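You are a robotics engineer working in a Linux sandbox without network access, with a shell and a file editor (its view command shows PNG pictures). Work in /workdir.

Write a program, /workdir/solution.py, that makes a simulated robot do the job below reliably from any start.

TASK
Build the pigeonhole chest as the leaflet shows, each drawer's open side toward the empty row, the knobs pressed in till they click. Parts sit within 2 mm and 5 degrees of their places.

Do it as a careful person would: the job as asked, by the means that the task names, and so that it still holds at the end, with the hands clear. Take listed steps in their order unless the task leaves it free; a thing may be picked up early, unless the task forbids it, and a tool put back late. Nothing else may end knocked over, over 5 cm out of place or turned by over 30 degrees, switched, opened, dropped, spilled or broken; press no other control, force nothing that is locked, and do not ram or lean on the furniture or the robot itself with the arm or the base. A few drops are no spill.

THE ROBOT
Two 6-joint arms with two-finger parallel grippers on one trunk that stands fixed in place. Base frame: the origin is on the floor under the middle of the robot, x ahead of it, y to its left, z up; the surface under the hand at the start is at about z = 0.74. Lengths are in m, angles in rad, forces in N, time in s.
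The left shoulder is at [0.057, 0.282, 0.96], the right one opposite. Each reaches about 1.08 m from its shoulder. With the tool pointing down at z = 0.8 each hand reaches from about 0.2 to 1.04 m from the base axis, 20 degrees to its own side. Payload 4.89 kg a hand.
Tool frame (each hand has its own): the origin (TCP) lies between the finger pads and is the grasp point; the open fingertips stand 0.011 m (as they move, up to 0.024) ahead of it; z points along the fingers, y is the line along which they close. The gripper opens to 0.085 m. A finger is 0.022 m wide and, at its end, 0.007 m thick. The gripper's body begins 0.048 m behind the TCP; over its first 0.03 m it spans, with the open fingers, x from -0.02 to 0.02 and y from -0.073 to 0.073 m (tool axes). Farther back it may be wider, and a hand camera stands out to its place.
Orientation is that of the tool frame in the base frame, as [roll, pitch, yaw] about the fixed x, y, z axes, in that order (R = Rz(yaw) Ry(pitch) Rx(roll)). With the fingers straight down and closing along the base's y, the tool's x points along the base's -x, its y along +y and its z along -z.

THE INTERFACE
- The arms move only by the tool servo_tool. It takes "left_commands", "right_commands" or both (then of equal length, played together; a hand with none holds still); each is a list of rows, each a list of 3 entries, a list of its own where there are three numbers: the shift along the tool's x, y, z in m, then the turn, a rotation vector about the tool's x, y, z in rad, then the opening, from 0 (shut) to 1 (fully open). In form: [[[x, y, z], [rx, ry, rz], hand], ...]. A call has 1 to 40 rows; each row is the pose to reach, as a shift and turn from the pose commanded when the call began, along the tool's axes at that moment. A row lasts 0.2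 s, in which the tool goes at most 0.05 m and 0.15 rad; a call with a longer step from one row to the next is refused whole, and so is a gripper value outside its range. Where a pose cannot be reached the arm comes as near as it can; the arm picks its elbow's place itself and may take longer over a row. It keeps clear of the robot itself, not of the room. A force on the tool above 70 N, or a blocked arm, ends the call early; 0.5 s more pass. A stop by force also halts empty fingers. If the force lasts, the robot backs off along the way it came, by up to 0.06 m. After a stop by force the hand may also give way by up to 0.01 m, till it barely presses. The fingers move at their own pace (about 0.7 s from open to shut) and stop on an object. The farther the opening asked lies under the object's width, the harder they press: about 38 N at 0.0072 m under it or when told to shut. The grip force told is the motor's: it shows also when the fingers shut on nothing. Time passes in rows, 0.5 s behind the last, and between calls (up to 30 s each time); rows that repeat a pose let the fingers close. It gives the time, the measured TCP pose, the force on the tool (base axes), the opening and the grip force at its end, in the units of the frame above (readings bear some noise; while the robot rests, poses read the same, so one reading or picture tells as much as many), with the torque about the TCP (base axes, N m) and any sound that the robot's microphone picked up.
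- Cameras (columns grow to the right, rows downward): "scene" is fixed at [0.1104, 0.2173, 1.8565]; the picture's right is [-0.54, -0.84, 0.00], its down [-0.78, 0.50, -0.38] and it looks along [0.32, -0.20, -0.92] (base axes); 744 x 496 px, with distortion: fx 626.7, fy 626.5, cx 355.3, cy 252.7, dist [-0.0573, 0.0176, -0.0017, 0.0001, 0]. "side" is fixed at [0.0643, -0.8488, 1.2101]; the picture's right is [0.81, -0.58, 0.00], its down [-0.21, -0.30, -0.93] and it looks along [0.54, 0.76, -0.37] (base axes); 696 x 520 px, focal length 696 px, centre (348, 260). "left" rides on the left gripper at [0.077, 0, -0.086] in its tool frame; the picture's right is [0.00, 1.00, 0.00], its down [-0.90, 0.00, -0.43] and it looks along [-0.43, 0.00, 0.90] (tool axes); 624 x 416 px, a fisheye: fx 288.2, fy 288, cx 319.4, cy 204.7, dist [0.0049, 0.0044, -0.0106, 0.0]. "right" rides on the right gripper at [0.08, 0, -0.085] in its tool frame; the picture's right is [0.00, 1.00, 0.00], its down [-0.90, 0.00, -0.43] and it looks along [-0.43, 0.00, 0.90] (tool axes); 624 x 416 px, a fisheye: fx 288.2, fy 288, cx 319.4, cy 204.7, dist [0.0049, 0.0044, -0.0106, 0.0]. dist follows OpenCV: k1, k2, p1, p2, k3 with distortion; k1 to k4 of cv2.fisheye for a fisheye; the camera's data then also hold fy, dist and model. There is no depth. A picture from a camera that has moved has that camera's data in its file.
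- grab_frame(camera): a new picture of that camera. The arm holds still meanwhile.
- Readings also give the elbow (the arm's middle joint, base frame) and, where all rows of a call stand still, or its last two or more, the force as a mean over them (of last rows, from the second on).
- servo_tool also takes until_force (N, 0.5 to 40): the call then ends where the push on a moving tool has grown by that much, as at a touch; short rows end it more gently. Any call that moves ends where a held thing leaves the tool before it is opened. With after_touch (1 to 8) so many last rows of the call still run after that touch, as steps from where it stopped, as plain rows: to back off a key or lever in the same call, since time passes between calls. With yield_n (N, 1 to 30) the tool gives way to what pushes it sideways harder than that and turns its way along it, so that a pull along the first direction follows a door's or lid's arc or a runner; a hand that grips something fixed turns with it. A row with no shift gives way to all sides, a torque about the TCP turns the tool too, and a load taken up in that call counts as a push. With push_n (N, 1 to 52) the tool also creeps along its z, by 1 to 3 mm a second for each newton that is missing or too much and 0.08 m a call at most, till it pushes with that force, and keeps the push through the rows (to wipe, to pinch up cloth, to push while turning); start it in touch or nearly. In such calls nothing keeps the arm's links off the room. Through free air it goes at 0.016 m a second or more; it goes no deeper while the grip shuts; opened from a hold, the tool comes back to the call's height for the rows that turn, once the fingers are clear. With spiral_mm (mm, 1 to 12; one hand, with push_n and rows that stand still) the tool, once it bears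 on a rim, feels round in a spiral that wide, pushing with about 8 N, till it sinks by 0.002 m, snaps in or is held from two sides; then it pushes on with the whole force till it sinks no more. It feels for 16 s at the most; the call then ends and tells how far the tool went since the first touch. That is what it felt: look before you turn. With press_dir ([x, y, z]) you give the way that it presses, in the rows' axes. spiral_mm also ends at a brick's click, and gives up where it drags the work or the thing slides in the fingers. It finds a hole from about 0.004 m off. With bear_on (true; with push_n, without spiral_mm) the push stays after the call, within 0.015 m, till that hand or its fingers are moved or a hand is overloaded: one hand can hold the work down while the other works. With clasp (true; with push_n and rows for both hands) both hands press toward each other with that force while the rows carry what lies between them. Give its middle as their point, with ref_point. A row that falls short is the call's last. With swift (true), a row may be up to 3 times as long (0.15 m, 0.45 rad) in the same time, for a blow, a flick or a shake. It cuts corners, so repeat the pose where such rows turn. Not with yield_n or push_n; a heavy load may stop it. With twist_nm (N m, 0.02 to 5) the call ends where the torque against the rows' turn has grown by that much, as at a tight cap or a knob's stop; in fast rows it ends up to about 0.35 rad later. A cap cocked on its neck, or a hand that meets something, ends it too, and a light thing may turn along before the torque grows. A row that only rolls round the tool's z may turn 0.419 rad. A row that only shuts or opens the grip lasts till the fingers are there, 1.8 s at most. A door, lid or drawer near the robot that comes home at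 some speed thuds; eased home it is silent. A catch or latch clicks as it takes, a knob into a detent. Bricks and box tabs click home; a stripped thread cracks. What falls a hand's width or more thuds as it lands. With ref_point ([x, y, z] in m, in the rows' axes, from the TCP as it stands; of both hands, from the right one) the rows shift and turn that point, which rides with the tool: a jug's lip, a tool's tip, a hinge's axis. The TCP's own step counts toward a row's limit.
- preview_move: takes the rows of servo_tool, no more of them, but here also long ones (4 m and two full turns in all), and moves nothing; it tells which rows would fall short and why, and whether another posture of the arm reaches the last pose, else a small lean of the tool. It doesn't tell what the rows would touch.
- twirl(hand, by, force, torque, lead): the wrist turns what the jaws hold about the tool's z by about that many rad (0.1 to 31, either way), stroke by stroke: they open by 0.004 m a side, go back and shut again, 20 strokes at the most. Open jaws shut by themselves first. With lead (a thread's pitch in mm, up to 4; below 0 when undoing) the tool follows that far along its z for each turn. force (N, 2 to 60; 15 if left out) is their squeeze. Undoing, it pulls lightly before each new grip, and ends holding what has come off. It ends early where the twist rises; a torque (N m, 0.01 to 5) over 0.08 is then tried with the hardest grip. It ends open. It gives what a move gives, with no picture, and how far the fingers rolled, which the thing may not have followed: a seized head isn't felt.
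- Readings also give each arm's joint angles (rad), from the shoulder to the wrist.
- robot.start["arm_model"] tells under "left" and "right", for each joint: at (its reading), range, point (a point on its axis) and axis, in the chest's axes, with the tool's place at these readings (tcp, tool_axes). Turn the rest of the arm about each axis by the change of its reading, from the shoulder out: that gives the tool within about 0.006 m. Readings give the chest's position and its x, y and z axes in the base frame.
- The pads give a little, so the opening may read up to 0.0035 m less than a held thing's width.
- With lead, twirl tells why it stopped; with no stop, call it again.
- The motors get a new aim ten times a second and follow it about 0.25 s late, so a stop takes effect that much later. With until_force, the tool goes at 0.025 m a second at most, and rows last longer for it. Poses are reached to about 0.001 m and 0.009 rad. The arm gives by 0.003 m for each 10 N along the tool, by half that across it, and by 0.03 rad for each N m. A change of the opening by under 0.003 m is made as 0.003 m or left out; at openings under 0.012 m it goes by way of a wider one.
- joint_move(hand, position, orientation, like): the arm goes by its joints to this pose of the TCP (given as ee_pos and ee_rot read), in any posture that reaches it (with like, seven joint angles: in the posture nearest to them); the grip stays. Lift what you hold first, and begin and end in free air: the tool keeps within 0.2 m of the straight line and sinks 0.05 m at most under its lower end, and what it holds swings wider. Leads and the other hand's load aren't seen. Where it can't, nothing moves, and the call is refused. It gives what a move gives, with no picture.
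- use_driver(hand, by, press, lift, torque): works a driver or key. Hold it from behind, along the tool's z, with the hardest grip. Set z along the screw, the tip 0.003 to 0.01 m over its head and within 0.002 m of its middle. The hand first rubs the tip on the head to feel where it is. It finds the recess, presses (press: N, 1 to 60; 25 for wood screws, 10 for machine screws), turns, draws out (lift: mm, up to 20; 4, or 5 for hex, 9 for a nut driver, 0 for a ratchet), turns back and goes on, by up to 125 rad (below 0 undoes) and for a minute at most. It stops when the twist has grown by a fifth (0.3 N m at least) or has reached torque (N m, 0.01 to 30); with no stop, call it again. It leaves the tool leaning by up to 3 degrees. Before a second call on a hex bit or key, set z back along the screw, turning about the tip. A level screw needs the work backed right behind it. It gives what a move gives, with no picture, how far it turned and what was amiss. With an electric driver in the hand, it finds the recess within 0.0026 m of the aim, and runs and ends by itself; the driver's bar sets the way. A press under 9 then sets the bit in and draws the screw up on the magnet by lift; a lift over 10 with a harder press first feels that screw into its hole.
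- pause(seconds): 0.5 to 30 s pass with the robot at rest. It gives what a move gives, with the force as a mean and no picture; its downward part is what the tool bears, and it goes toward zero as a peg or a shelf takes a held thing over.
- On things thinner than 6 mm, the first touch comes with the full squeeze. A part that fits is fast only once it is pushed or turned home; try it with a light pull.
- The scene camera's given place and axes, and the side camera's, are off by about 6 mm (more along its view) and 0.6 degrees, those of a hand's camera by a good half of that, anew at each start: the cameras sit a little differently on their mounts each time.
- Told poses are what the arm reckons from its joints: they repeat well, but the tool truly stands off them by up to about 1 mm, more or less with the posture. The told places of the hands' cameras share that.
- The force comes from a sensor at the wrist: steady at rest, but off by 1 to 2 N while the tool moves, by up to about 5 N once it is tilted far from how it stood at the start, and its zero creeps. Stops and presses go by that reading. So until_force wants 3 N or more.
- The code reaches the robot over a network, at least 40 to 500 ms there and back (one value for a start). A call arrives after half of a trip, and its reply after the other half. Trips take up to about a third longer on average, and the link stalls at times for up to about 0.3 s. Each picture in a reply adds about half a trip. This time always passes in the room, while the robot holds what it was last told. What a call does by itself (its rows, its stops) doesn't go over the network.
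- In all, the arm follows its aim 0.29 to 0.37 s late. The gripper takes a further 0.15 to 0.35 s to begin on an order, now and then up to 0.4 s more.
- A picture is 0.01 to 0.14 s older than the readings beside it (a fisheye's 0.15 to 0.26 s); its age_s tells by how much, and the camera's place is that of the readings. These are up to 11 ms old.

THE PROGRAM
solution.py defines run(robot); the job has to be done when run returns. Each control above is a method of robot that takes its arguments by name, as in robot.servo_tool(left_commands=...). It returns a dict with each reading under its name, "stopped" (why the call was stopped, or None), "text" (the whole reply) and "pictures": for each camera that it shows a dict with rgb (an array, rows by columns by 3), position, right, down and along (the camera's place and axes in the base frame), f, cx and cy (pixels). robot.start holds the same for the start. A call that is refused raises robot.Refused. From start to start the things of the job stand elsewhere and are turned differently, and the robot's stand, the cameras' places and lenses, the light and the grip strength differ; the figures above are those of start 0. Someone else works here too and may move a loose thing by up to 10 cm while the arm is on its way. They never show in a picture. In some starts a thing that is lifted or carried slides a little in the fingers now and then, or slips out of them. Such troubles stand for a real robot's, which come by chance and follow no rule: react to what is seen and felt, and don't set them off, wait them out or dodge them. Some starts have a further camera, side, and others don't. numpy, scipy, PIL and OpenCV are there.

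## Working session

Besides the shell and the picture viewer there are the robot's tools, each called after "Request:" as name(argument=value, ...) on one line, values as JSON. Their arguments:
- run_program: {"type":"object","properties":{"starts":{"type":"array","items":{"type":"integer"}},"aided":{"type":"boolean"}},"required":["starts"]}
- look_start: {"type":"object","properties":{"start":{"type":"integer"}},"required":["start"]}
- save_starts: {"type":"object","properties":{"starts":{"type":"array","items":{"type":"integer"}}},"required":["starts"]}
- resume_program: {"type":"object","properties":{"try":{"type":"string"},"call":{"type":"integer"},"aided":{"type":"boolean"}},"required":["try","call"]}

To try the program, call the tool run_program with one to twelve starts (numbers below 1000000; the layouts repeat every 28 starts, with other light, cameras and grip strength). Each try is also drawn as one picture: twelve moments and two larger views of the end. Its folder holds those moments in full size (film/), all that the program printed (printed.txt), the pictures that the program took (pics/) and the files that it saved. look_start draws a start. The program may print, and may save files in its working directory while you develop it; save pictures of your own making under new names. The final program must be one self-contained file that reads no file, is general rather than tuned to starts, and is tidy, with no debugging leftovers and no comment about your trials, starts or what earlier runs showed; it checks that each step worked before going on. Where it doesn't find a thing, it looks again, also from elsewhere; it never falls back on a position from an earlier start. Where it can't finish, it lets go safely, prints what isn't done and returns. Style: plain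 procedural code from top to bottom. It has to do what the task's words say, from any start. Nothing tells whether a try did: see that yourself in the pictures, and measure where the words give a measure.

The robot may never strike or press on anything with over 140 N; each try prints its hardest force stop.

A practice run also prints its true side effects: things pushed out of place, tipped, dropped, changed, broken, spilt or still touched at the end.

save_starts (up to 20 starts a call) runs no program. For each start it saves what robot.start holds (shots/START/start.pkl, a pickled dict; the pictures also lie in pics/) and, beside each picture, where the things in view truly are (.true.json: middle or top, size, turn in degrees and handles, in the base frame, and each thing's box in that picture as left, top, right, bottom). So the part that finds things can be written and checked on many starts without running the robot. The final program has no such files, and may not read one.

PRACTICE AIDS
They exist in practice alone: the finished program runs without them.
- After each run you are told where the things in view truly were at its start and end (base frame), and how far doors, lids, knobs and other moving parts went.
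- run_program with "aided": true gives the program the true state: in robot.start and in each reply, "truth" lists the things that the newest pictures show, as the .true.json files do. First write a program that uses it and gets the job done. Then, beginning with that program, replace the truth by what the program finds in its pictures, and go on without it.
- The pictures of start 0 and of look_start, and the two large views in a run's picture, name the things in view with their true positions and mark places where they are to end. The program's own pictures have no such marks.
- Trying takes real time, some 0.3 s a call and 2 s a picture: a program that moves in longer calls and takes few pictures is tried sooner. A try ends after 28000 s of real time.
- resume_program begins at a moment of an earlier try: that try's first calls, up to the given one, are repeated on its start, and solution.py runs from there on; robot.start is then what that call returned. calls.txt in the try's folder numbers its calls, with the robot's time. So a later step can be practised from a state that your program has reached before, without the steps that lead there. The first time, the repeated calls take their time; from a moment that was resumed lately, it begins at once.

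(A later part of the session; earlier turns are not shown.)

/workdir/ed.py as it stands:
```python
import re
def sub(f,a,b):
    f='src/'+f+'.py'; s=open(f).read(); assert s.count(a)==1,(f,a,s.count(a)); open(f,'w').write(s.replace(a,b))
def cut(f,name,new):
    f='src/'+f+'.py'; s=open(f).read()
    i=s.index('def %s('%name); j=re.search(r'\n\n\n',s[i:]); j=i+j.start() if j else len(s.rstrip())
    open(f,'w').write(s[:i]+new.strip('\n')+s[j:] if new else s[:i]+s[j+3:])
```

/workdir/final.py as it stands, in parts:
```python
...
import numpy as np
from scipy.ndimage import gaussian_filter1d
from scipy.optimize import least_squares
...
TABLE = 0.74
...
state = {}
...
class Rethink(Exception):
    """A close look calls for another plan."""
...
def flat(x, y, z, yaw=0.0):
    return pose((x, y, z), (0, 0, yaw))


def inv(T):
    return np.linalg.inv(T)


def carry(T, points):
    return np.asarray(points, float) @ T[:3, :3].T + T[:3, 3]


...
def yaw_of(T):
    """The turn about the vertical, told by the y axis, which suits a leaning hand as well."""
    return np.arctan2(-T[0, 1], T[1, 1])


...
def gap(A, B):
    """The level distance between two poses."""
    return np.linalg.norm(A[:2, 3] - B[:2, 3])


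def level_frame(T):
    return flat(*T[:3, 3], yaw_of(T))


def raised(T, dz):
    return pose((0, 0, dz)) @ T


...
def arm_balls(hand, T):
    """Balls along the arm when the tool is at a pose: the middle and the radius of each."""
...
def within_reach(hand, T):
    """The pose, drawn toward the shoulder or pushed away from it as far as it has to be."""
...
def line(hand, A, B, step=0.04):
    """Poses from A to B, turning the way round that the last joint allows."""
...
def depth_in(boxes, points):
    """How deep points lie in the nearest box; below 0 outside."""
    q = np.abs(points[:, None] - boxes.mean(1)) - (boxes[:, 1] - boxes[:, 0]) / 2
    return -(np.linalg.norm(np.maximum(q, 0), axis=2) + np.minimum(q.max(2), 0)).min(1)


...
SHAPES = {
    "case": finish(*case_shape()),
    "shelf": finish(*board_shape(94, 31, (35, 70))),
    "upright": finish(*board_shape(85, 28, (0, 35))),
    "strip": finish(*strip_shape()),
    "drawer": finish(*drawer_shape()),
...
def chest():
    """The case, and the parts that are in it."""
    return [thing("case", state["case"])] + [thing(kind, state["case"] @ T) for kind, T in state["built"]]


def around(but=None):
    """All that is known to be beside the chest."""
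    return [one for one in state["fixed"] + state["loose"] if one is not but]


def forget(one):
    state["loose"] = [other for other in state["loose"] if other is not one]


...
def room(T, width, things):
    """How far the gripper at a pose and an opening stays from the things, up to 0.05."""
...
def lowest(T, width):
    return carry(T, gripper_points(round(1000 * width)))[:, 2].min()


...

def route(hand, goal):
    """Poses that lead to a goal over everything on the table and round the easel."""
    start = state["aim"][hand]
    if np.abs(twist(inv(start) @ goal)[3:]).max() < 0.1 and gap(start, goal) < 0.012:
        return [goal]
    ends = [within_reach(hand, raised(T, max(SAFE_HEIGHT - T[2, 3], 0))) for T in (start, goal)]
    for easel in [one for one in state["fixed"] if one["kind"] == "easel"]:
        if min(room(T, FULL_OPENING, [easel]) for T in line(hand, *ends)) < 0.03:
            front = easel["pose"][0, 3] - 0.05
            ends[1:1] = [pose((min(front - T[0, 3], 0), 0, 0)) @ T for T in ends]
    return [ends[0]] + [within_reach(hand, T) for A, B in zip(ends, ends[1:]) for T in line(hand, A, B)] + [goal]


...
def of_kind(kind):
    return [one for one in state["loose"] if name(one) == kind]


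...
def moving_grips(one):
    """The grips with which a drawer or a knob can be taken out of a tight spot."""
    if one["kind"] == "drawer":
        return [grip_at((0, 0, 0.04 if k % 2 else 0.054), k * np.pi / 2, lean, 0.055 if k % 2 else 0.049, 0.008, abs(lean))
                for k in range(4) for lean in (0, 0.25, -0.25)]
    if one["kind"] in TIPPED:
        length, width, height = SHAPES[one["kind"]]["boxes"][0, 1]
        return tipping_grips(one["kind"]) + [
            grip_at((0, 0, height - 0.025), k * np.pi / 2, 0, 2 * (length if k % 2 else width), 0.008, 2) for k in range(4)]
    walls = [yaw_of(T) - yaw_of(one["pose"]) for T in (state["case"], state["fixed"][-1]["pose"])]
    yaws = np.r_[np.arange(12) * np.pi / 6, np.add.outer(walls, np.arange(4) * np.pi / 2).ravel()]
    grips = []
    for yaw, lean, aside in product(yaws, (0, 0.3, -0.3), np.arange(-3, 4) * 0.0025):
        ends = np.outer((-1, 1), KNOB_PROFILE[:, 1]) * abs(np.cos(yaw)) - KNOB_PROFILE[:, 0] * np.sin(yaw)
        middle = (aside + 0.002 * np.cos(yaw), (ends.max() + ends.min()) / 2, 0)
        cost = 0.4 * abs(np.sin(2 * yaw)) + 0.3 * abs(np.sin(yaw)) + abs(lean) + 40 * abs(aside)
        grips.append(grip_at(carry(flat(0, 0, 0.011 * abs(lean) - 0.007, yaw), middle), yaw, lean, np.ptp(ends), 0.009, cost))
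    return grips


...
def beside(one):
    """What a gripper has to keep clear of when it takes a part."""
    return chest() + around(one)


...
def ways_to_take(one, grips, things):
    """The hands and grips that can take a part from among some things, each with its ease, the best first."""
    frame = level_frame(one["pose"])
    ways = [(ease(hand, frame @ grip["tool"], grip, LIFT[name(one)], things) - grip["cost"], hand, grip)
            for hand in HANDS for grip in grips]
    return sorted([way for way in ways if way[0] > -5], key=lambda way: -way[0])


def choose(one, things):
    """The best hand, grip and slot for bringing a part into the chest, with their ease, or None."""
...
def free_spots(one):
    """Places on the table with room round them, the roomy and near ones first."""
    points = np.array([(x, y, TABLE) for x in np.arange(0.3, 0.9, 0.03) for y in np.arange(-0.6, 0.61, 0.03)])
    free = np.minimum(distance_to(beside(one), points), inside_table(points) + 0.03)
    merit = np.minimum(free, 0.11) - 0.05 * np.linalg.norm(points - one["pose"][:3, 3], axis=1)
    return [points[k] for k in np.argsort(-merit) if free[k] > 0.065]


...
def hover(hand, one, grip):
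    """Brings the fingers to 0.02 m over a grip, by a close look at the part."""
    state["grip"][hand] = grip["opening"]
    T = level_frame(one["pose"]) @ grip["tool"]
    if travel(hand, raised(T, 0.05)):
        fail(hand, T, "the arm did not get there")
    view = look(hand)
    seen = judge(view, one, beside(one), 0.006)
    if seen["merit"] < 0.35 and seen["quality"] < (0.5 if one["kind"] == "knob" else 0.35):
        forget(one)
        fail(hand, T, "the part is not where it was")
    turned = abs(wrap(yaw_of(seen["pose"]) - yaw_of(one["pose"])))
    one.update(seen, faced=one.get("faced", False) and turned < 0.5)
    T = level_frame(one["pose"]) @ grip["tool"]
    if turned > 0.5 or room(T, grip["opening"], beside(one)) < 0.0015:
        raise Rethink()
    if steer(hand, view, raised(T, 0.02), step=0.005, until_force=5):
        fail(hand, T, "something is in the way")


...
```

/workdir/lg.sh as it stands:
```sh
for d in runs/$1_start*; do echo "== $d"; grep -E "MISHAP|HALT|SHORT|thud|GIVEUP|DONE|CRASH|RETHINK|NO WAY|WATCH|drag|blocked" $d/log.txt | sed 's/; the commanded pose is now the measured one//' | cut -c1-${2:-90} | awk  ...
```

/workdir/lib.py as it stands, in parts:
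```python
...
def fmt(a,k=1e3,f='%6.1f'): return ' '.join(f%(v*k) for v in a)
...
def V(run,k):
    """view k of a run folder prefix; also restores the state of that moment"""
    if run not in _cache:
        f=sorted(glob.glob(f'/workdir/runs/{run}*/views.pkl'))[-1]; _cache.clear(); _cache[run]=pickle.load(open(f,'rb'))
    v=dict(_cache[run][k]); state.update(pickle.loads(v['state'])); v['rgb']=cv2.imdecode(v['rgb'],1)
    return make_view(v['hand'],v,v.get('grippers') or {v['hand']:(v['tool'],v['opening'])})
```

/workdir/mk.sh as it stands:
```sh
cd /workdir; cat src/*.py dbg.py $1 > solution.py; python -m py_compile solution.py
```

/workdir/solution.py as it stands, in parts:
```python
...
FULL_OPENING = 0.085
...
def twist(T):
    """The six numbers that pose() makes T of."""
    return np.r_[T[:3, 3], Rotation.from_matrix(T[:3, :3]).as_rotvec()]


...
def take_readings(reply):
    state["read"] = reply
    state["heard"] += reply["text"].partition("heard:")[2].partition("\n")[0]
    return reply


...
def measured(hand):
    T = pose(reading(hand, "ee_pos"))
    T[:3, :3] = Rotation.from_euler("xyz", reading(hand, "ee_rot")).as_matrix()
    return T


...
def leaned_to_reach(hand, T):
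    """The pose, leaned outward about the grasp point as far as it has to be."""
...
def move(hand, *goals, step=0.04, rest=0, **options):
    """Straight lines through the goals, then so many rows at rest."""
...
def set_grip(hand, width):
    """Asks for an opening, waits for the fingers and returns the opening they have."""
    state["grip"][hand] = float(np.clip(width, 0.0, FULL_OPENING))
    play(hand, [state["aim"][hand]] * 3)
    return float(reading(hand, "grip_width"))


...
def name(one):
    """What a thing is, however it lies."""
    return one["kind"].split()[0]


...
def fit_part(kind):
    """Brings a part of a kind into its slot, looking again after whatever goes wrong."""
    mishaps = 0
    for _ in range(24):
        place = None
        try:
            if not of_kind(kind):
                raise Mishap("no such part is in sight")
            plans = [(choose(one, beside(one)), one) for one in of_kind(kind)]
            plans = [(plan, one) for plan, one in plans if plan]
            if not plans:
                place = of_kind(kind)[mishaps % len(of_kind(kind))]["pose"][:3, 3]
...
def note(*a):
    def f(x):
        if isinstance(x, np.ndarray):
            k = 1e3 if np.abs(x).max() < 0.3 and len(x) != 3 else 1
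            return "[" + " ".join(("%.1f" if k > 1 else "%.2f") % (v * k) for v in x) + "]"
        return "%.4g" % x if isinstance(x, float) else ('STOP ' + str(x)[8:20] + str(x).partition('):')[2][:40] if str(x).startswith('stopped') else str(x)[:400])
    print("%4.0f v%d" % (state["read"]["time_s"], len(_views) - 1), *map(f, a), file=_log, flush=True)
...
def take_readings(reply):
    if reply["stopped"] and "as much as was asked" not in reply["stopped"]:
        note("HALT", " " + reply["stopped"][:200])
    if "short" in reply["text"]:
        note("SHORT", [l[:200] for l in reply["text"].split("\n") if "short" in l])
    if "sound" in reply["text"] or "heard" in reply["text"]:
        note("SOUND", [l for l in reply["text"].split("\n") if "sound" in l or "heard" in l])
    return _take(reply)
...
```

```bash
cd /workdir && python - <<'E'
from ed import *
sub('a_head','from scipy.ndimage import gaussian_filter1d','from scipy.ndimage import gaussian_filter1d, minimum_filter1d')
sub('e_scene','''def route(hand, goal):''','''def passes(hand, T, things):
    """Whether an arm that holds a knob at a pose stays well clear of the table and the things."""
    balls, width = arm_balls(hand, T)[:49], state["load"]["width"]
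    free = min((-depth_in(SHAPES[one["kind"]]["boxes"], carry(inv(one["pose"]), balls[:, :3])) - balls[:, 3]).min()
               for one in things)
    return free > 0.02 and lowest(T, width) > TABLE + 0.05 and room(T, width, things) > 0.035


def kept_low(hand, way):
    """The poses, lowered toward what lies under them: a knob that falls from low down does not bounce far."""
    things, drops = chest() + around(), np.zeros(len(way))
    for k, T in enumerate(way):
        while passes(hand, raised(T, -drops[k] - 0.02), things):
            drops[k] += 0.02
    return [raised(T, -drop) for T, drop in zip(way, minimum_filter1d(drops, 3))]


def route(hand, goal):''')
sub('e_scene','''    return [ends[0]] + [within_reach(hand, T) for A, B in zip(ends, ends[1:]) for T in line(hand, A, B)] + [goal]
''','''    way = [ends[0]] + [within_reach(hand, T) for A, B in zip(ends, ends[1:]) for T in line(hand, A, B)]
    if state["load"] and state["load"]["hand"] == hand and state["to do"][0][0] == "knob":
        way = kept_low(hand, way)
    return way + [goal]
''')
sub('f_work','''cost = 0.4 * abs(np.sin(2 * yaw)) + 0.3''','''cost = min(2.5 * abs(np.sin(2 * yaw)), 1) + 0.3''')
sub('f_work','''    if turned > 0.5 or room(T, grip["opening"], beside(one)) < 0.0015:
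        raise Rethink()
''','''    if turned > 0.5 or room(T, grip["opening"], beside(one)) < 0.0015 - 0.001 * one.get("doubts", 0):
        one["doubts"] = one.get("doubts", 0) + 1
        raise Rethink()
''')
E
cat > t33.py <<'E'
from lib import *
for run,k in (('022_start147',156),('022_start146',191),('022_start146',143),('022_start150',160),('021_start136',167)):
    v=V(run,k)
    ks=of_kind('knob'); one=min(ks,key=lambda o:gap(o['pose'],v['tool']))
    t=time.time(); w=ways_to_take(one,moving_grips(one),beside(one))[:6]
    print(run,k,['%.2f %s %.0f'%(e,h[0],np.degrees(yaw_of(g['tool']))) for e,h,g in w])
    plan=choose(one,beside(one))
    if plan: _,hand,grip,slot=plan; goal=raised(state['case']@raised(slot,0.007)@grip['tool'],0.02)
    else: _,hand,grip=w[0]; goal=raised(flat(*free_spots(one)[0][:2],0.75,0.3)@grip['tool'],0.035)
    state['aim'][hand]=raised(level_frame(one['pose'])@grip['tool'],0.03); forget(one); state['load']={'hand':hand,'width':grip['width']}
    t=time.time(); way=route(hand,goal); print('  %.1fs'%(time.time()-t),bool(plan),fmt(state['aim'][hand][:3,3],f='%.0f'),'|',fmt([T[2,3] for T in way],f='%.0f'),'|',fmt(goal[:3,3],f='%.0f'))
E
python t33.py
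```

```text
022_start147 156 ['1.43 l -90', '1.42 l -90', '1.42 l -90', '1.33 r 90', '1.32 r 90', '1.32 l -90']
  0.2s False 672 202 797 | 885 885 825 825 825 825 825 825 825 802 | 666 517 802
022_start146 191 ['1.42 l -90', '1.35 r 90', '1.32 l -90', '1.32 l -90', '1.30 l 90', '1.25 r 90']
  0.1s False 660 150 799 | 885 885 885 885 885 825 825 825 804 | 845 339 804
022_start146 143 ['2.09 l 180', '1.99 l 180', '1.99 l 180', '1.89 l 180', '1.89 l 180', '1.79 l 180']
  0.3s True 537 458 795 | 825 825 825 825 845 845 845 845 845 845 845 825 865 885 885 885 885 885 885 885 869 | 620 11 869
022_start150 160 ['2.04 l -0', '1.95 r 180', '1.94 l -0', '1.94 l -0', '1.87 l 180', '1.85 r 180']
  0.2s False 462 307 798 | 825 825 825 825 825 825 825 825 825 825 825 825 825 802 | 542 571 802
021_start136 167 ['0.21 l -147', '0.12 r -147', '0.09 l -150', '0.00 r -150', '-0.16 r 33', '-0.26 r 30']
  0.4s False 621 202 797 | 825 825 825 825 825 825 825 825 825 825 825 825 825 825 825 825 825 825 825 825 825 825 802 | 635 362 802
```

```bash
cd /workdir && sh mk.sh
```

```text
(no output)
```

Request:
run_program(starts=[152,153,154,155,156,157,158,159,160,161,162,163])

```text
start 152: the program ran to its end; ended at 1739 s after 631 calls; force stops 0; side effects: none; picture: runs/023_start152/film.png
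truly, at the start (base frame, m): pigeonhole case middle [0.695, -0.012, 0.782], turned -89.0 degrees; slotted shelf middle [0.66, 0.27, 0.781], turned -90.0 degrees; slotted shelf middle [0.7, 0.27, 0.781], turned -90.0 degrees; slotted upright middle [0.74, 0.27, 0.781], turned -90.0 degrees; slotted upright middle [0.78, 0.27, 0.781], turned -90.0 degrees; small drawer middle [0.672, -0.385, 0.775], turned 179.0 degrees; small drawer middle [0.582, -0.199, 0.775], turned 176.0 degrees; small drawer middle [0.647, -0.297, 0.775], turned 51.0 degrees; small drawer middle [0.753, -0.191, 0.775], turned -73.0 degrees; small drawer middle [0.908, -0.346, 0.775], turned 27.0 degrees; small drawer middle [0.649, -0.474, 0.775], turned -121.0 degrees; edge strip middle [0.56, 0.045, 0.745], turned -87.0 degrees; edge strip middle [0.516, -0.329, 0.745], turned -93.0 degrees; maple knob middle [0.695, 0.145, 0.75], turned 26.0 degrees; maple knob middle [0.75, 0.389, 0.75], turned 84.0 degrees; maple knob middle [0.502, 0.107, 0.75], turned 43.0 degrees
truly, at the end (base frame, m): pigeonhole case middle [0.694, -0.012, 0.782], turned -89.0 degrees; slotted shelf middle [0.723, -0.012, 0.781], turned -89.0 degrees; slotted shelf middle [0.666, -0.013, 0.781], turned -89.0 degrees; slotted upright middle [0.695, -0.044, 0.781], turned 1.0 degrees; slotted upright middle [0.694, 0.018, 0.781], turned 1.0 degrees; small drawer middle [0.694, -0.012, 0.781], turned -89.0 degrees; small drawer middle [0.693, 0.049, 0.781], turned -89.0 degrees; small drawer middle [0.751, -0.012, 0.781], turned -89.0 degrees; small drawer middle [0.752, -0.074, 0.781], turned -89.0 degrees; small drawer middle [0.696, -0.074, 0.781], turned -89.0 degrees; small drawer middle [0.749, 0.051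, 0.781], turned -89.0 degrees; edge strip middle [0.604, -0.014, 0.821], turned -89.0 degrees; edge strip middle [0.785, -0.011, 0.821], turned 91.0 degrees; maple knob middle [0.693, 0.049, 0.823], turned 84.0 degrees; maple knob middle [0.694, -0.012, 0.823], turned 138.0 degrees; maple knob middle [0.751, -0.012, 0.823], turned 138.0 degrees

start 153: the program ran to its end; ended at 1748 s after 649 calls; force stops 0; side effects: none; picture: runs/023_start153/film.png
truly, at the start (base frame, m): pigeonhole case middle [0.675, -0.05, 0.782], turned -90.0 degrees; slotted shelf middle [0.66, 0.22, 0.781], turned -90.0 degrees; slotted shelf middle [0.7, 0.22, 0.781], turned -90.0 degrees; slotted upright middle [0.74, 0.22, 0.781], turned -90.0 degrees; slotted upright middle [0.78, 0.22, 0.781], turned -90.0 degrees; small drawer middle [0.505, -0.08, 0.775], turned 71.0 degrees; small drawer middle [0.607, -0.294, 0.775], turned 38.0 degrees; small drawer middle [0.628, -0.393, 0.775], turned 45.0 degrees; small drawer middle [0.732, -0.221, 0.775], turned -169.0 degrees; small drawer middle [0.723, -0.445, 0.775], turned 153.0 degrees; small drawer middle [0.882, -0.36, 0.775], turned 11.0 degrees; edge strip middle [0.687, 0.093, 0.745], turned -1.0 degrees; edge strip middle [0.545, -0.295, 0.745], turned -90.0 degrees; maple knob middle [0.827, 0.217, 0.75], turned 146.0 degrees; maple knob middle [0.621, 0.212, 0.756], turned -24.0 degrees; maple knob middle [0.501, 0.157, 0.75], turned -113.0 degrees
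truly, at the end (base frame, m): pigeonhole case middle [0.675, -0.05, 0.782], turned -90.0 degrees; slotted shelf middle [0.703, -0.05, 0.781], turned -90.0 degrees; slotted shelf middle [0.647, -0.05, 0.781], turned -90.0 degrees; slotted upright middle [0.675, -0.081, 0.781], turned 0.0 degrees; slotted upright middle [0.675, -0.019, 0.781], turned 0.0 degrees; small drawer middle [0.731, 0.012, 0.781], turned -90.0 degrees; small drawer middle [0.731, -0.05, 0.781], turned -90.0 degrees; small drawer middle [0.675, -0.111, 0.781], turned -90.0 degrees; small drawer middle [0.675, 0.012, 0.781], turned -90.0 degrees; small drawer middle [0.731, -0.112, 0.781], turned -90.0 degrees; small drawer middle [0.675, -0.05, 0.781], turned -90.0 degrees; edge strip middle [0.585, -0.05, 0.821], turned -90.0 degrees; edge strip middle [0.766, -0.05, 0.821], turned -90.0 degrees; maple knob middle [0.675, -0.05, 0.823], turned 115.0 degrees; maple knob middle [0.731, 0.012, 0.823], turned 99.0 degrees; maple knob middle [0.675, -0.111, 0.823], turned 89.0 degrees

start 154: the program ran to its end; ended at 1602 s after 613 calls; force stops 0; side effects: none; picture: runs/023_start154/film.png
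truly, at the start (base frame, m): pigeonhole case middle [0.516, -0.106, 0.782], turned -98.0 degrees; slotted shelf middle [0.51, 0.17, 0.781], turned -90.0 degrees; slotted shelf middle [0.55, 0.17, 0.781], turned -90.0 degrees; slotted upright middle [0.59, 0.17, 0.781], turned -90.0 degrees; slotted upright middle [0.63, 0.17, 0.781], turned -90.0 degrees; small drawer middle [0.639, -0.589, 0.775], turned 5.0 degrees; small drawer middle [0.58, -0.284, 0.775], turned -51.0 degrees; small drawer middle [0.637, -0.392, 0.775], turned -18.0 degrees; small drawer middle [0.523, -0.45, 0.775], turned 91.0 degrees; small drawer middle [0.463, -0.542, 0.775], turned 47.0 degrees; small drawer middle [0.723, -0.416, 0.775], turned -160.0 degrees; edge strip middle [0.346, -0.122, 0.745], turned -101.0 degrees; edge strip middle [0.366, -0.416, 0.745], turned 81.0 degrees; maple knob middle [0.439, 0.291, 0.75], turned 155.0 degrees; maple knob middle [0.337, 0.069, 0.75], turned 40.0 degrees; maple knob middle [0.35, 0.31, 0.75], turned 15.0 degrees
truly, at the end (base frame, m): pigeonhole case middle [0.516, -0.105, 0.782], turned -98.0 degrees; slotted shelf middle [0.543, -0.109, 0.781], turned -98.0 degrees; slotted shelf middle [0.487, -0.101, 0.781], turned -98.0 degrees; slotted upright middle [0.511, -0.136, 0.781], turned 172.0 degrees; slotted upright middle [0.52, -0.075, 0.781], turned 172.0 degrees; small drawer middle [0.524, -0.044, 0.781], turned -98.0 degrees; small drawer middle [0.562, -0.174, 0.781], turned -98.0 degrees; small drawer middle [0.506, -0.167, 0.781], turned -98.0 degrees; small drawer middle [0.571, -0.113, 0.781], turned -98.0 degrees; small drawer middle [0.579, -0.051, 0.781], turned -98.0 degrees; small drawer middle [0.516, -0.105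, 0.781], turned -98.0 degrees; edge strip middle [0.426, -0.093, 0.821], turned -98.0 degrees; edge strip middle [0.605, -0.118, 0.821], turned -98.0 degrees; maple knob middle [0.562, -0.174, 0.823], turned 128.0 degrees; maple knob middle [0.579, -0.051, 0.823], turned 129.0 degrees; maple knob middle [0.524, -0.044, 0.823], turned 93.0 degrees

start 155: the program ran to its end; ended at 1627 s after 619 calls; force stops 0; side effects: none; picture: runs/023_start155/film.png
truly, at the start (base frame, m): pigeonhole case middle [0.525, -0.05, 0.782], turned -90.0 degrees; slotted shelf middle [0.51, 0.22, 0.781], turned -90.0 degrees; slotted shelf middle [0.55, 0.22, 0.781], turned -90.0 degrees; slotted upright middle [0.59, 0.22, 0.781], turned -90.0 degrees; slotted upright middle [0.63, 0.22, 0.781], turned -90.0 degrees; small drawer middle [0.613, -0.512, 0.775], turned -153.0 degrees; small drawer middle [0.386, -0.527, 0.775], turned 1.0 degrees; small drawer middle [0.445, -0.317, 0.775], turned 138.0 degrees; small drawer middle [0.651, -0.361, 0.775], turned 136.0 degrees; small drawer middle [0.551, -0.245, 0.775], turned 119.0 degrees; small drawer middle [0.561, -0.419, 0.775], turned 2.0 degrees; edge strip middle [0.367, 0.017, 0.745], turned -110.0 degrees; edge strip middle [0.365, -0.314, 0.745], turned -96.0 degrees; maple knob middle [0.471, 0.243, 0.75], turned -64.0 degrees; maple knob middle [0.446, 0.114, 0.75], turned -71.0 degrees; maple knob middle [0.384, 0.311, 0.75], turned 139.0 degrees
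truly, at the end (base frame, m): pigeonhole case middle [0.525, -0.05, 0.782], turned -90.0 degrees; slotted shelf middle [0.553, -0.05, 0.781], turned -90.0 degrees; slotted shelf middle [0.497, -0.05, 0.781], turned -90.0 degrees; slotted upright middle [0.525, -0.081, 0.781], turned 180.0 degrees; slotted upright middle [0.525, -0.019, 0.781], turned 180.0 degrees; small drawer middle [0.525, 0.012, 0.781], turned -90.0 degrees; small drawer middle [0.581, -0.05, 0.781], turned -90.0 degrees; small drawer middle [0.524, -0.112, 0.781], turned -90.0 degrees; small drawer middle [0.581, -0.113, 0.781], turned -90.0 degrees; small drawer middle [0.581, 0.012, 0.781], turned -90.0 degrees; small drawer middle [0.524, -0.05, 0.781], turned -90.0 degrees; edge strip middle [0.436, -0.05, 0.821], turned -90.0 degrees; edge strip middle [0.616, -0.05, 0.821], turned 90.0 degrees; maple knob middle [0.524, -0.112, 0.823], turned 161.0 degrees; maple knob middle [0.581, -0.05, 0.823], turned -135.0 degrees; maple knob middle [0.525, 0.012, 0.823], turned 126.0 degrees

start 156: the program ran to its end; ended at 1686 s after 611 calls; force stops 0; side effects: none; picture: runs/023_start156/film.png
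truly, at the start (base frame, m): pigeonhole case middle [0.635, 0.069, 0.782], turned 84.0 degrees; slotted shelf middle [0.61, 0.32, 0.781], turned -90.0 degrees; slotted shelf middle [0.65, 0.32, 0.781], turned -90.0 degrees; slotted upright middle [0.69, 0.32, 0.781], turned -90.0 degrees; slotted upright middle [0.73, 0.32, 0.781], turned -90.0 degrees; small drawer middle [0.508, -0.099, 0.775], turned 21.0 degrees; small drawer middle [0.544, -0.203, 0.775], turned -171.0 degrees; small drawer middle [0.64, -0.168, 0.775], turned 60.0 degrees; small drawer middle [0.812, -0.299, 0.775], turned 178.0 degrees; small drawer middle [0.585, -0.401, 0.775], turned 21.0 degrees; small drawer middle [0.633, -0.282, 0.775], turned -130.0 degrees; edge strip middle [0.485, 0.061, 0.745], turned 93.0 degrees; edge strip middle [0.452, -0.376, 0.745], turned -97.0 degrees; maple knob middle [0.502, 0.465, 0.75], turned -79.0 degrees; maple knob middle [0.824, 0.296, 0.75], turned 162.0 degrees; maple knob middle [0.495, 0.221, 0.75], turned 47.0 degrees
truly, at the end (base frame, m): pigeonhole case middle [0.634, 0.069, 0.782], turned 84.0 degrees; slotted shelf middle [0.662, 0.065, 0.781], turned 84.0 degrees; slotted shelf middle [0.606, 0.072, 0.781], turned 84.0 degrees; slotted upright middle [0.63, 0.038, 0.781], turned 174.0 degrees; slotted upright middle [0.637, 0.099, 0.781], turned 174.0 degrees; small drawer middle [0.696, 0.124, 0.781], turned -96.0 degrees; small drawer middle [0.641, 0.131, 0.781], turned -96.0 degrees; small drawer middle [0.682, 0.0, 0.781], turned -96.0 degrees; small drawer middle [0.627, 0.007, 0.781], turned -96.0 degrees; small drawer middle [0.634, 0.069, 0.781], turned -96.0 degrees; small drawer middle [0.69, 0.063, 0.781], turned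 -96.0 degrees; edge strip middle [0.544, 0.078, 0.821], turned 84.0 degrees; edge strip middle [0.724, 0.058, 0.821], turned 84.0 degrees; maple knob middle [0.696, 0.124, 0.823], turned 129.0 degrees; maple knob middle [0.627, 0.007, 0.823], turned 114.0 degrees; maple knob middle [0.641, 0.131, 0.823], turned 129.0 degrees

start 157: the program ran to its end; ended at 1786 s after 640 calls; force stops 0; side effects: none; picture: runs/023_start157/film.png
truly, at the start (base frame, m): pigeonhole case middle [0.603, 0.079, 0.782], turned 8.0 degrees; slotted shelf middle [0.56, 0.37, 0.781], turned -90.0 degrees; slotted shelf middle [0.6, 0.37, 0.781], turned -90.0 degrees; slotted upright middle [0.64, 0.37, 0.781], turned -90.0 degrees; slotted upright middle [0.68, 0.37, 0.781], turned -90.0 degrees; small drawer middle [0.661, -0.107, 0.775], turned 74.0 degrees; small drawer middle [0.433, -0.321, 0.775], turned -146.0 degrees; small drawer middle [0.737, -0.318, 0.775], turned -85.0 degrees; small drawer middle [0.55, -0.128, 0.775], turned -63.0 degrees; small drawer middle [0.59, -0.372, 0.775], turned -84.0 degrees; small drawer middle [0.551, -0.273, 0.775], turned 47.0 degrees; edge strip middle [0.383, 0.169, 0.745], turned -93.0 degrees; edge strip middle [0.396, -0.085, 0.745], turned 83.0 degrees; maple knob middle [0.545, 0.511, 0.75], turned 173.0 degrees; maple knob middle [0.526, 0.239, 0.75], turned -45.0 degrees; maple knob middle [0.644, 0.517, 0.75], turned 74.0 degrees
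truly, at the end (base frame, m): pigeonhole case middle [0.607, 0.078, 0.782], turned 9.0 degrees; slotted shelf middle [0.611, 0.05, 0.781], turned -171.0 degrees; slotted shelf middle [0.603, 0.106, 0.781], turned -171.0 degrees; slotted upright middle [0.577, 0.073, 0.781], turned 99.0 degrees; slotted upright middle [0.637, 0.083, 0.781], turned 99.0 degrees; small drawer middle [0.668, 0.088, 0.781], turned -171.0 degrees; small drawer middle [0.546, 0.069, 0.781], turned -171.0 degrees; small drawer middle [0.554, 0.014, 0.781], turned -171.0 degrees; small drawer middle [0.676, 0.032, 0.781], turned -171.0 degrees; small drawer middle [0.615, 0.023, 0.781], turned -171.0 degrees; small drawer middle [0.607, 0.078, 0.781], turned -171.0 degrees; edge strip middle [0.62, -0.011, 0.821], turned -171.0 degrees; edge strip middle [0.593, 0.167, 0.821], turned -172.0 degrees; maple knob middle [0.676, 0.032, 0.823], turned 144.0 degrees; maple knob middle [0.668, 0.088, 0.823], turned 146.0 degrees; maple knob middle [0.615, 0.023, 0.823], turned 142.0 degrees

start 158: the program ran to its end; ended at 1904 s after 615 calls; force stops 0; side effects: none; picture: runs/023_start158/film.png
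truly, at the start (base frame, m): pigeonhole case middle [0.504, -0.01, 0.782], turned 178.0 degrees; slotted shelf middle [0.51, 0.22, 0.781], turned -90.0 degrees; slotted shelf middle [0.55, 0.22, 0.781], turned -90.0 degrees; slotted upright middle [0.59, 0.22, 0.781], turned -90.0 degrees; slotted upright middle [0.63, 0.22, 0.781], turned -90.0 degrees; small drawer middle [0.484, -0.221, 0.775], turned -120.0 degrees; small drawer middle [0.581, -0.565, 0.775], turned -142.0 degrees; small drawer middle [0.525, -0.402, 0.775], turned 77.0 degrees; small drawer middle [0.6, -0.254, 0.775], turned 70.0 degrees; small drawer middle [0.641, -0.358, 0.775], turned 13.0 degrees; small drawer middle [0.432, -0.39, 0.775], turned -110.0 degrees; edge strip middle [0.348, -0.084, 0.745], turned -92.0 degrees; edge strip middle [0.339, -0.328, 0.745], turned -77.0 degrees; maple knob middle [0.338, 0.079, 0.75], turned 78.0 degrees; maple knob middle [0.471, 0.163, 0.75], turned -38.0 degrees; maple knob middle [0.712, 0.245, 0.75], turned -13.0 degrees
truly, at the end (base frame, m): pigeonhole case middle [0.504, -0.01, 0.782], turned 178.0 degrees; slotted shelf middle [0.505, 0.018, 0.781], turned 178.0 degrees; slotted shelf middle [0.503, -0.038, 0.781], turned 178.0 degrees; slotted upright middle [0.473, -0.008, 0.781], turned -92.0 degrees; slotted upright middle [0.535, -0.011, 0.781], turned -92.0 degrees; small drawer middle [0.504, -0.009, 0.781], turned -2.0 degrees; small drawer middle [0.568, 0.044, 0.781], turned -2.0 degrees; small drawer middle [0.445, 0.049, 0.781], turned -2.0 degrees; small drawer middle [0.442, -0.007, 0.781], turned -2.0 degrees; small drawer middle [0.566, -0.012, 0.781], turned -2.0 degrees; small drawer middle [0.506, 0.046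, 0.781], turned -2.0 degrees; edge strip middle [0.508, 0.081, 0.821], turned -2.0 degrees; edge strip middle [0.501, -0.099, 0.821], turned -2.0 degrees; maple knob middle [0.506, 0.046, 0.823], turned -139.0 degrees; maple knob middle [0.504, -0.009, 0.823], turned 144.0 degrees; maple knob middle [0.445, 0.049, 0.823], turned 59.0 degrees

start 159: the program ran to its end; ended at 1604 s after 626 calls; force stops 0; side effects: none; picture: runs/023_start159/film.png
truly, at the start (base frame, m): pigeonhole case middle [0.67, -0.059, 0.782], turned -90.0 degrees; slotted shelf middle [0.61, 0.22, 0.781], turned -90.0 degrees; slotted shelf middle [0.65, 0.22, 0.781], turned -90.0 degrees; slotted upright middle [0.69, 0.22, 0.781], turned -90.0 degrees; slotted upright middle [0.73, 0.22, 0.781], turned -90.0 degrees; small drawer middle [0.543, -0.239, 0.775], turned 117.0 degrees; small drawer middle [0.582, -0.442, 0.775], turned -140.0 degrees; small drawer middle [0.689, -0.475, 0.775], turned -90.0 degrees; small drawer middle [0.711, -0.216, 0.775], turned -73.0 degrees; small drawer middle [0.731, -0.352, 0.775], turned 87.0 degrees; small drawer middle [0.481, -0.515, 0.775], turned 11.0 degrees; edge strip middle [0.542, 0.009, 0.745], turned 92.0 degrees; edge strip middle [0.47, -0.288, 0.745], turned 93.0 degrees; maple knob middle [0.428, 0.219, 0.749], turned 124.0 degrees; maple knob middle [0.444, 0.278, 0.75], turned 166.0 degrees; maple knob middle [0.77, 0.195, 0.75], turned -161.0 degrees
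truly, at the end (base frame, m): pigeonhole case middle [0.67, -0.06, 0.782], turned -90.0 degrees; slotted shelf middle [0.698, -0.06, 0.781], turned -90.0 degrees; slotted shelf middle [0.641, -0.06, 0.781], turned -90.0 degrees; slotted upright middle [0.669, -0.091, 0.781], turned 0.0 degrees; slotted upright middle [0.67, -0.029, 0.781], turned 0.0 degrees; small drawer middle [0.726, 0.002, 0.781], turned -90.0 degrees; small drawer middle [0.725, -0.123, 0.781], turned -90.0 degrees; small drawer middle [0.726, -0.06, 0.781], turned -90.0 degrees; small drawer middle [0.669, -0.122, 0.781], turned -90.0 degrees; small drawer middle [0.67, 0.002, 0.781], turned -90.0 degrees; small drawer middle [0.669, -0.059, 0.781], turned -90.0 degrees; edge strip middle [0.58, -0.06, 0.821], turned 90.0 degrees; edge strip middle [0.76, -0.06, 0.821], turned -90.0 degrees; maple knob middle [0.67, 0.002, 0.823], turned -1.0 degrees; maple knob middle [0.669, -0.059, 0.823], turned 168.0 degrees; maple knob middle [0.669, -0.122, 0.823], turned 167.0 degrees

start 160: the program ran to its end; ended at 1715 s after 657 calls; force stops 0; side effects: none; picture: runs/023_start160/film.png
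truly, at the start (base frame, m): pigeonhole case middle [0.66, -0.055, 0.782], turned -89.0 degrees; slotted shelf middle [0.66, 0.22, 0.781], turned -90.0 degrees; slotted shelf middle [0.7, 0.22, 0.781], turned -90.0 degrees; slotted upright middle [0.74, 0.22, 0.781], turned -90.0 degrees; slotted upright middle [0.78, 0.22, 0.781], turned -90.0 degrees; small drawer middle [0.667, -0.318, 0.775], turned -14.0 degrees; small drawer middle [0.796, -0.227, 0.775], turned -84.0 degrees; small drawer middle [0.56, -0.247, 0.775], turned 73.0 degrees; small drawer middle [0.824, -0.454, 0.775], turned 153.0 degrees; small drawer middle [0.879, -0.339, 0.775], turned 53.0 degrees; small drawer middle [0.668, -0.418, 0.775], turned 42.0 degrees; edge strip middle [0.504, -0.017, 0.745], turned -104.0 degrees; edge strip middle [0.518, -0.415, 0.745], turned -64.0 degrees; maple knob middle [0.829, 0.313, 0.75], turned 94.0 degrees; maple knob middle [0.686, 0.36, 0.75], turned -52.0 degrees; maple knob middle [0.586, 0.093, 0.75], turned 89.0 degrees
truly, at the end (base frame, m): pigeonhole case middle [0.66, -0.056, 0.782], turned -89.0 degrees; slotted shelf middle [0.687, -0.055, 0.781], turned -89.0 degrees; slotted shelf middle [0.631, -0.056, 0.781], turned -89.0 degrees; slotted upright middle [0.66, -0.086, 0.781], turned 1.0 degrees; slotted upright middle [0.659, -0.024, 0.781], turned 1.0 degrees; small drawer middle [0.659, -0.055, 0.781], turned -89.0 degrees; small drawer middle [0.716, -0.117, 0.781], turned -89.0 degrees; small drawer middle [0.714, 0.007, 0.781], turned -89.0 degrees; small drawer middle [0.66, -0.117, 0.781], turned -89.0 degrees; small drawer middle [0.659, 0.007, 0.781], turned -89.0 degrees; small drawer middle [0.715, -0.055, 0.781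], turned -89.0 degrees; edge strip middle [0.57, -0.057, 0.821], turned -89.0 degrees; edge strip middle [0.75, -0.054, 0.821], turned 91.0 degrees; maple knob middle [0.714, 0.007, 0.823], turned 105.0 degrees; maple knob middle [0.716, -0.117, 0.823], turned 138.0 degrees; maple knob middle [0.66, -0.117, 0.823], turned 128.0 degrees

start 161: the program ran to its end; ended at 1635 s after 586 calls; force stops 0; side effects: none; picture: runs/023_start161/film.png
truly, at the start (base frame, m): pigeonhole case middle [0.759, 0.035, 0.782], turned -82.0 degrees; slotted shelf middle [0.71, 0.27, 0.781], turned -90.0 degrees; slotted shelf middle [0.75, 0.27, 0.781], turned -90.0 degrees; slotted upright middle [0.79, 0.27, 0.781], turned -90.0 degrees; slotted upright middle [0.83, 0.27, 0.781], turned -90.0 degrees; small drawer middle [0.954, -0.439, 0.775], turned 63.0 degrees; small drawer middle [0.792, -0.505, 0.775], turned 110.0 degrees; small drawer middle [0.597, -0.203, 0.775], turned 128.0 degrees; small drawer middle [0.724, -0.257, 0.775], turned 154.0 degrees; small drawer middle [0.868, -0.268, 0.775], turned 23.0 degrees; small drawer middle [0.781, -0.158, 0.775], turned -74.0 degrees; edge strip middle [0.563, -0.035, 0.745], turned 81.0 degrees; edge strip middle [0.628, -0.363, 0.745], turned -108.0 degrees; maple knob middle [0.674, 0.194, 0.75], turned -167.0 degrees; maple knob middle [0.539, 0.116, 0.75], turned 47.0 degrees; maple knob middle [0.6, 0.42, 0.75], turned -45.0 degrees
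truly, at the end (base frame, m): pigeonhole case middle [0.759, 0.035, 0.782], turned -82.0 degrees; slotted shelf middle [0.786, 0.039, 0.781], turned -82.0 degrees; slotted shelf middle [0.731, 0.032, 0.781], turned -82.0 degrees; slotted upright middle [0.763, 0.005, 0.781], turned 8.0 degrees; slotted upright middle [0.755, 0.066, 0.781], turned 8.0 degrees; small drawer middle [0.767, -0.026, 0.781], turned -82.0 degrees; small drawer middle [0.822, -0.019, 0.781], turned -82.0 degrees; small drawer middle [0.806, 0.104, 0.781], turned -82.0 degrees; small drawer middle [0.75, 0.096, 0.781], turned -82.0 degrees; small drawer middle [0.758, 0.035, 0.781], turned -82.0 degrees; small drawer middle [0.814, 0.042, 0.781], turned -82.0 degrees; edge strip middle [0.849, 0.048, 0.821], turned 98.0 degrees; edge strip middle [0.67, 0.023, 0.821], turned -82.0 degrees; maple knob middle [0.75, 0.096, 0.823], turned 155.0 degrees; maple knob middle [0.814, 0.042, 0.823], turned 141.0 degrees; maple knob middle [0.806, 0.104, 0.823], turned 140.0 degrees

start 162: the program ran to its end; ended at 1838 s after 670 calls; force stops 0; side effects: none; picture: runs/023_start162/film.png
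truly, at the start (base frame, m): pigeonhole case middle [0.575, 0.0, 0.782], turned -90.0 degrees; slotted shelf middle [0.56, 0.27, 0.781], turned -90.0 degrees; slotted shelf middle [0.6, 0.27, 0.781], turned -90.0 degrees; slotted upright middle [0.64, 0.27, 0.781], turned -90.0 degrees; slotted upright middle [0.68, 0.27, 0.781], turned -90.0 degrees; small drawer middle [0.538, -0.191, 0.775], turned -31.0 degrees; small drawer middle [0.804, -0.357, 0.775], turned 143.0 degrees; small drawer middle [0.629, -0.411, 0.775], turned 63.0 degrees; small drawer middle [0.626, -0.189, 0.775], turned -92.0 degrees; small drawer middle [0.696, -0.3, 0.775], turned 175.0 degrees; small drawer middle [0.594, -0.314, 0.775], turned -2.0 degrees; edge strip middle [0.429, -0.207, 0.745], turned 103.0 degrees; edge strip middle [0.539, -0.465, 0.745], turned 85.0 degrees; maple knob middle [0.844, 0.254, 0.75], turned 173.0 degrees; maple knob middle [0.466, 0.14, 0.75], turned -157.0 degrees; maple knob middle [0.38, 0.247, 0.75], turned -68.0 degrees
truly, at the end (base frame, m): pigeonhole case middle [0.574, -0.001, 0.782], turned -90.0 degrees; slotted shelf middle [0.602, -0.001, 0.781], turned -90.0 degrees; slotted shelf middle [0.546, -0.001, 0.781], turned -90.0 degrees; slotted upright middle [0.574, -0.031, 0.781], turned 0.0 degrees; slotted upright middle [0.574, 0.031, 0.781], turned 0.0 degrees; small drawer middle [0.574, 0.0, 0.781], turned -90.0 degrees; small drawer middle [0.63, -0.001, 0.781], turned -90.0 degrees; small drawer middle [0.63, 0.061, 0.781], turned -90.0 degrees; small drawer middle [0.573, 0.062, 0.781], turned -90.0 degrees; small drawer middle [0.573, -0.063, 0.781], turned -90.0 degrees; small drawer middle [0.63, -0.063, 0.781],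 turned -90.0 degrees; edge strip middle [0.485, -0.001, 0.821], turned 90.0 degrees; edge strip middle [0.665, -0.001, 0.821], turned -90.0 degrees; maple knob middle [0.573, -0.063, 0.823], turned 101.0 degrees; maple knob middle [0.63, -0.063, 0.823], turned 156.0 degrees; maple knob middle [0.63, -0.001, 0.823], turned 124.0 degrees

start 163: the program ran to its end; ended at 1584 s after 630 calls; force stops 0; side effects: none; picture: runs/023_start163/film.png
truly, at the start (base frame, m): pigeonhole case middle [0.555, 0.015, 0.782], turned -87.0 degrees; slotted shelf middle [0.56, 0.27, 0.781], turned -90.0 degrees; slotted shelf middle [0.6, 0.27, 0.781], turned -90.0 degrees; slotted upright middle [0.64, 0.27, 0.781], turned -90.0 degrees; slotted upright middle [0.68, 0.27, 0.781], turned -90.0 degrees; small drawer middle [0.669, -0.478, 0.775], turned -17.0 degrees; small drawer middle [0.617, -0.287, 0.775], turned -94.0 degrees; small drawer middle [0.576, -0.446, 0.775], turned 98.0 degrees; small drawer middle [0.662, -0.176, 0.775], turned 3.0 degrees; small drawer middle [0.473, -0.336, 0.775], turned -25.0 degrees; small drawer middle [0.507, -0.191, 0.775], turned -6.0 degrees; edge strip middle [0.42, 0.025, 0.745], turned -89.0 degrees; edge strip middle [0.379, -0.23, 0.745], turned 86.0 degrees; maple knob middle [0.384, 0.234, 0.75], turned -109.0 degrees; maple knob middle [0.717, 0.272, 0.75], turned 124.0 degrees; maple knob middle [0.379, 0.173, 0.75], turned -70.0 degrees
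truly, at the end (base frame, m): pigeonhole case middle [0.555, 0.014, 0.782], turned -87.0 degrees; slotted shelf middle [0.583, 0.016, 0.781], turned -87.0 degrees; slotted shelf middle [0.527, 0.013, 0.781], turned -87.0 degrees; slotted upright middle [0.553, 0.045, 0.781], turned 3.0 degrees; slotted upright middle [0.557, -0.017, 0.781], turned 3.0 degrees; small drawer middle [0.558, -0.047, 0.781], turned -87.0 degrees; small drawer middle [0.608, 0.079, 0.781], turned -87.0 degrees; small drawer middle [0.611, 0.017, 0.781], turned -87.0 degrees; small drawer middle [0.554, 0.014, 0.781], turned -87.0 degrees; small drawer middle [0.614, -0.044, 0.781], turned -87.0 degrees; small drawer middle [0.551, 0.076, 0.781], turned -87.0 degrees; edge strip middle [0.465, 0.009, 0.821], turned -87.0 degrees; edge strip middle [0.645, 0.02, 0.821], turned 93.0 degrees; maple knob middle [0.554, 0.014, 0.823], turned 93.0 degrees; maple knob middle [0.551, 0.076, 0.823], turned 129.0 degrees; maple knob middle [0.558, -0.047, 0.823], turned 106.0 degrees
```

```bash
cd /workdir; sh lg.sh 023 120; grep -c snap runs/023_start*/log.txt | cut -d: -f2 | tr '\n' ' '; grep -h "PRESSED" runs/02[23]_start*/log.txt | awk '{k=$4" "$5; n[k]++; if($6>mx[k]||!(k in mx))mx[k]=$6; if($6<mn[k]||!(k in mn))mn[k]=$6} END{for(k in n)print k,n[k],mn[k],mx[k]}'
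```

```text
== runs/023_start152
 686 v83 MISHAP the part is not where it was
 953 v112 HALT  stopped in row 7 (right hand): the held thing left the tool
 955 v112 MISHAP the part slipped out of the fingers
1040 v118 MISHAP the part is not where it was
1734 v187 DONE
== runs/023_start153
 462 v62 drag left [-0.00 0.00 0.03 2.22 2.22 -0.00] [-15.3 37.0 0.0 -0.0 -0.0 0.0]
1587 v187 MISHAP the part is not where it was
1742 v199 DONE
== runs/023_start154
 512 v69 WATCH 0.04 0.3
 512 v69 SHORT ["right hand out of reach, approached as far as the arm can: row 29 (row 29: the arm would meet the robot
1596 v185 DONE
== runs/023_start155
1518 v173 RETHINK
1622 v182 DONE
== runs/023_start156
 493 v58 drag left [-0.00 -0.00 0.03 -2.22 2.22 0.00] [-0.0 -25.0 -0.0 -0.0 -0.0 50.0]
1681 v185 DONE
== runs/023_start157
1782 v191 DONE
== runs/023_start158
1388 v142 RETHINK
1403 v143 MISHAP the part is not where it was
1722 v167 HALT  stopped in row 9 (left hand): the held thing left the tool
1722 v167 SOUND ['heard: thud']
1725 v167 MISHAP the part slipped out of the fingers
1898 v179 DONE
== runs/023_start159
1599 v181 DONE
== runs/023_start160
 594 v77 MISHAP the part is not where it was
1044 v135 MISHAP the knob has turned in the fingers
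1710 v196 DONE
== runs/023_start161
1630 v175 DONE
== runs/023_start162
 566 v65 HALT  stopped in row 7 (right hand): the held thing left the tool
 566 v65 SOUND ['heard: thud']
 568 v65 MISHAP the part slipped out of the fingers
 692 v78 MISHAP the part is not where it was
1677 v186 HALT  stopped in row 4 (left hand): the held thing left the tool
1679 v186 MISHAP the part slipped out of the fingers
1833 v198 DONE
== runs/023_start163
 479 v66 drag left [-0.00 -0.00 0.03 -2.22 2.22 0.00] [-0.0 -40.0 0.0 0.0 -0.0 0.0]
1580 v193 DONE
12 12 12 12 12 12 12 12 12 12 12 12 drawer 0 144 -1.463 0.437
upright 0 48 -1.263 
knob 25 144 -2.063 
strip 0 48 -1.363 0.437
shelf 0 48 -1.663 
```

```bash
cd /workdir && cp -r src src_023 && cat > drop.py <<'E'


_fly = fly
_rng = [None]
_P = {"strip": 0.55, "drawer": 0.25, "knob": 0.3}
def fly(hand, goal):
    load = state["load"]
    if _rng[0] is None:
        _rng[0] = np.random.default_rng(int(abs(state["robot"].start["pictures"]["scene"]["position"][0]) * 1e6))
    rng = _rng[0]
    if load and load["hand"] == hand and not load.get("tried") and rng.random() < _P.get(name(load["part"]), 0):
        poses, last = [], state["aim"][hand]
        for g in route(hand, goal):
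            g = leaned_to_reach(hand, g); poses += line(hand, last, g); last = g
        n = int(rng.integers(3, max(min(int(0.8 * len(poses)), 30), 4)))
        poses = poses[:n + 2]
        back = inv(state["aim"][hand])
        rows = [twist(back @ T) for T in poses]
        rows = [[r[:3].tolist(), r[3:].tolist(), (load["width"] + 0.008) / FULL_OPENING if k >= n - 1 else 0.0] for k, r in enumerate(rows)]
        take_readings(state["robot"].servo_tool(**{hand + "_commands": rows}))
        state["aim"][hand] = measured(hand)
        note("DROPPED", load["part"]["kind"], n, poses[n - 1][:3, 3], "from", load["part"]["pose"][:3, 3], "case", state["case"][:3, 3])
        move(hand, raised(state["aim"][hand], 0.03))
        set_grip(hand, 0.0)
        for cam in ("scene",):
            reply = state["robot"].grab_frame(camera=cam)
            for t in reply.get("truth", []):
                if name(load["part"]) in t["name"] and np.hypot(*(np.array(t["centre"][:2]) - state["case"][:2, 3])) > 0.0:
                    note("   TRUTH", t["name"], np.array(t["centre"]) * 1000, t.get("foot_top_z"))
        return None
    if load:
        load["tried"] = True
    return _fly(hand, goal)
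E
sh mk.sh drop.py; sed -i 's/for _ in range(24):/for _ in range(14):/' solution.py; grep -n "range(14)" solution.py
```

```text
1570:    for _ in range(14):
```

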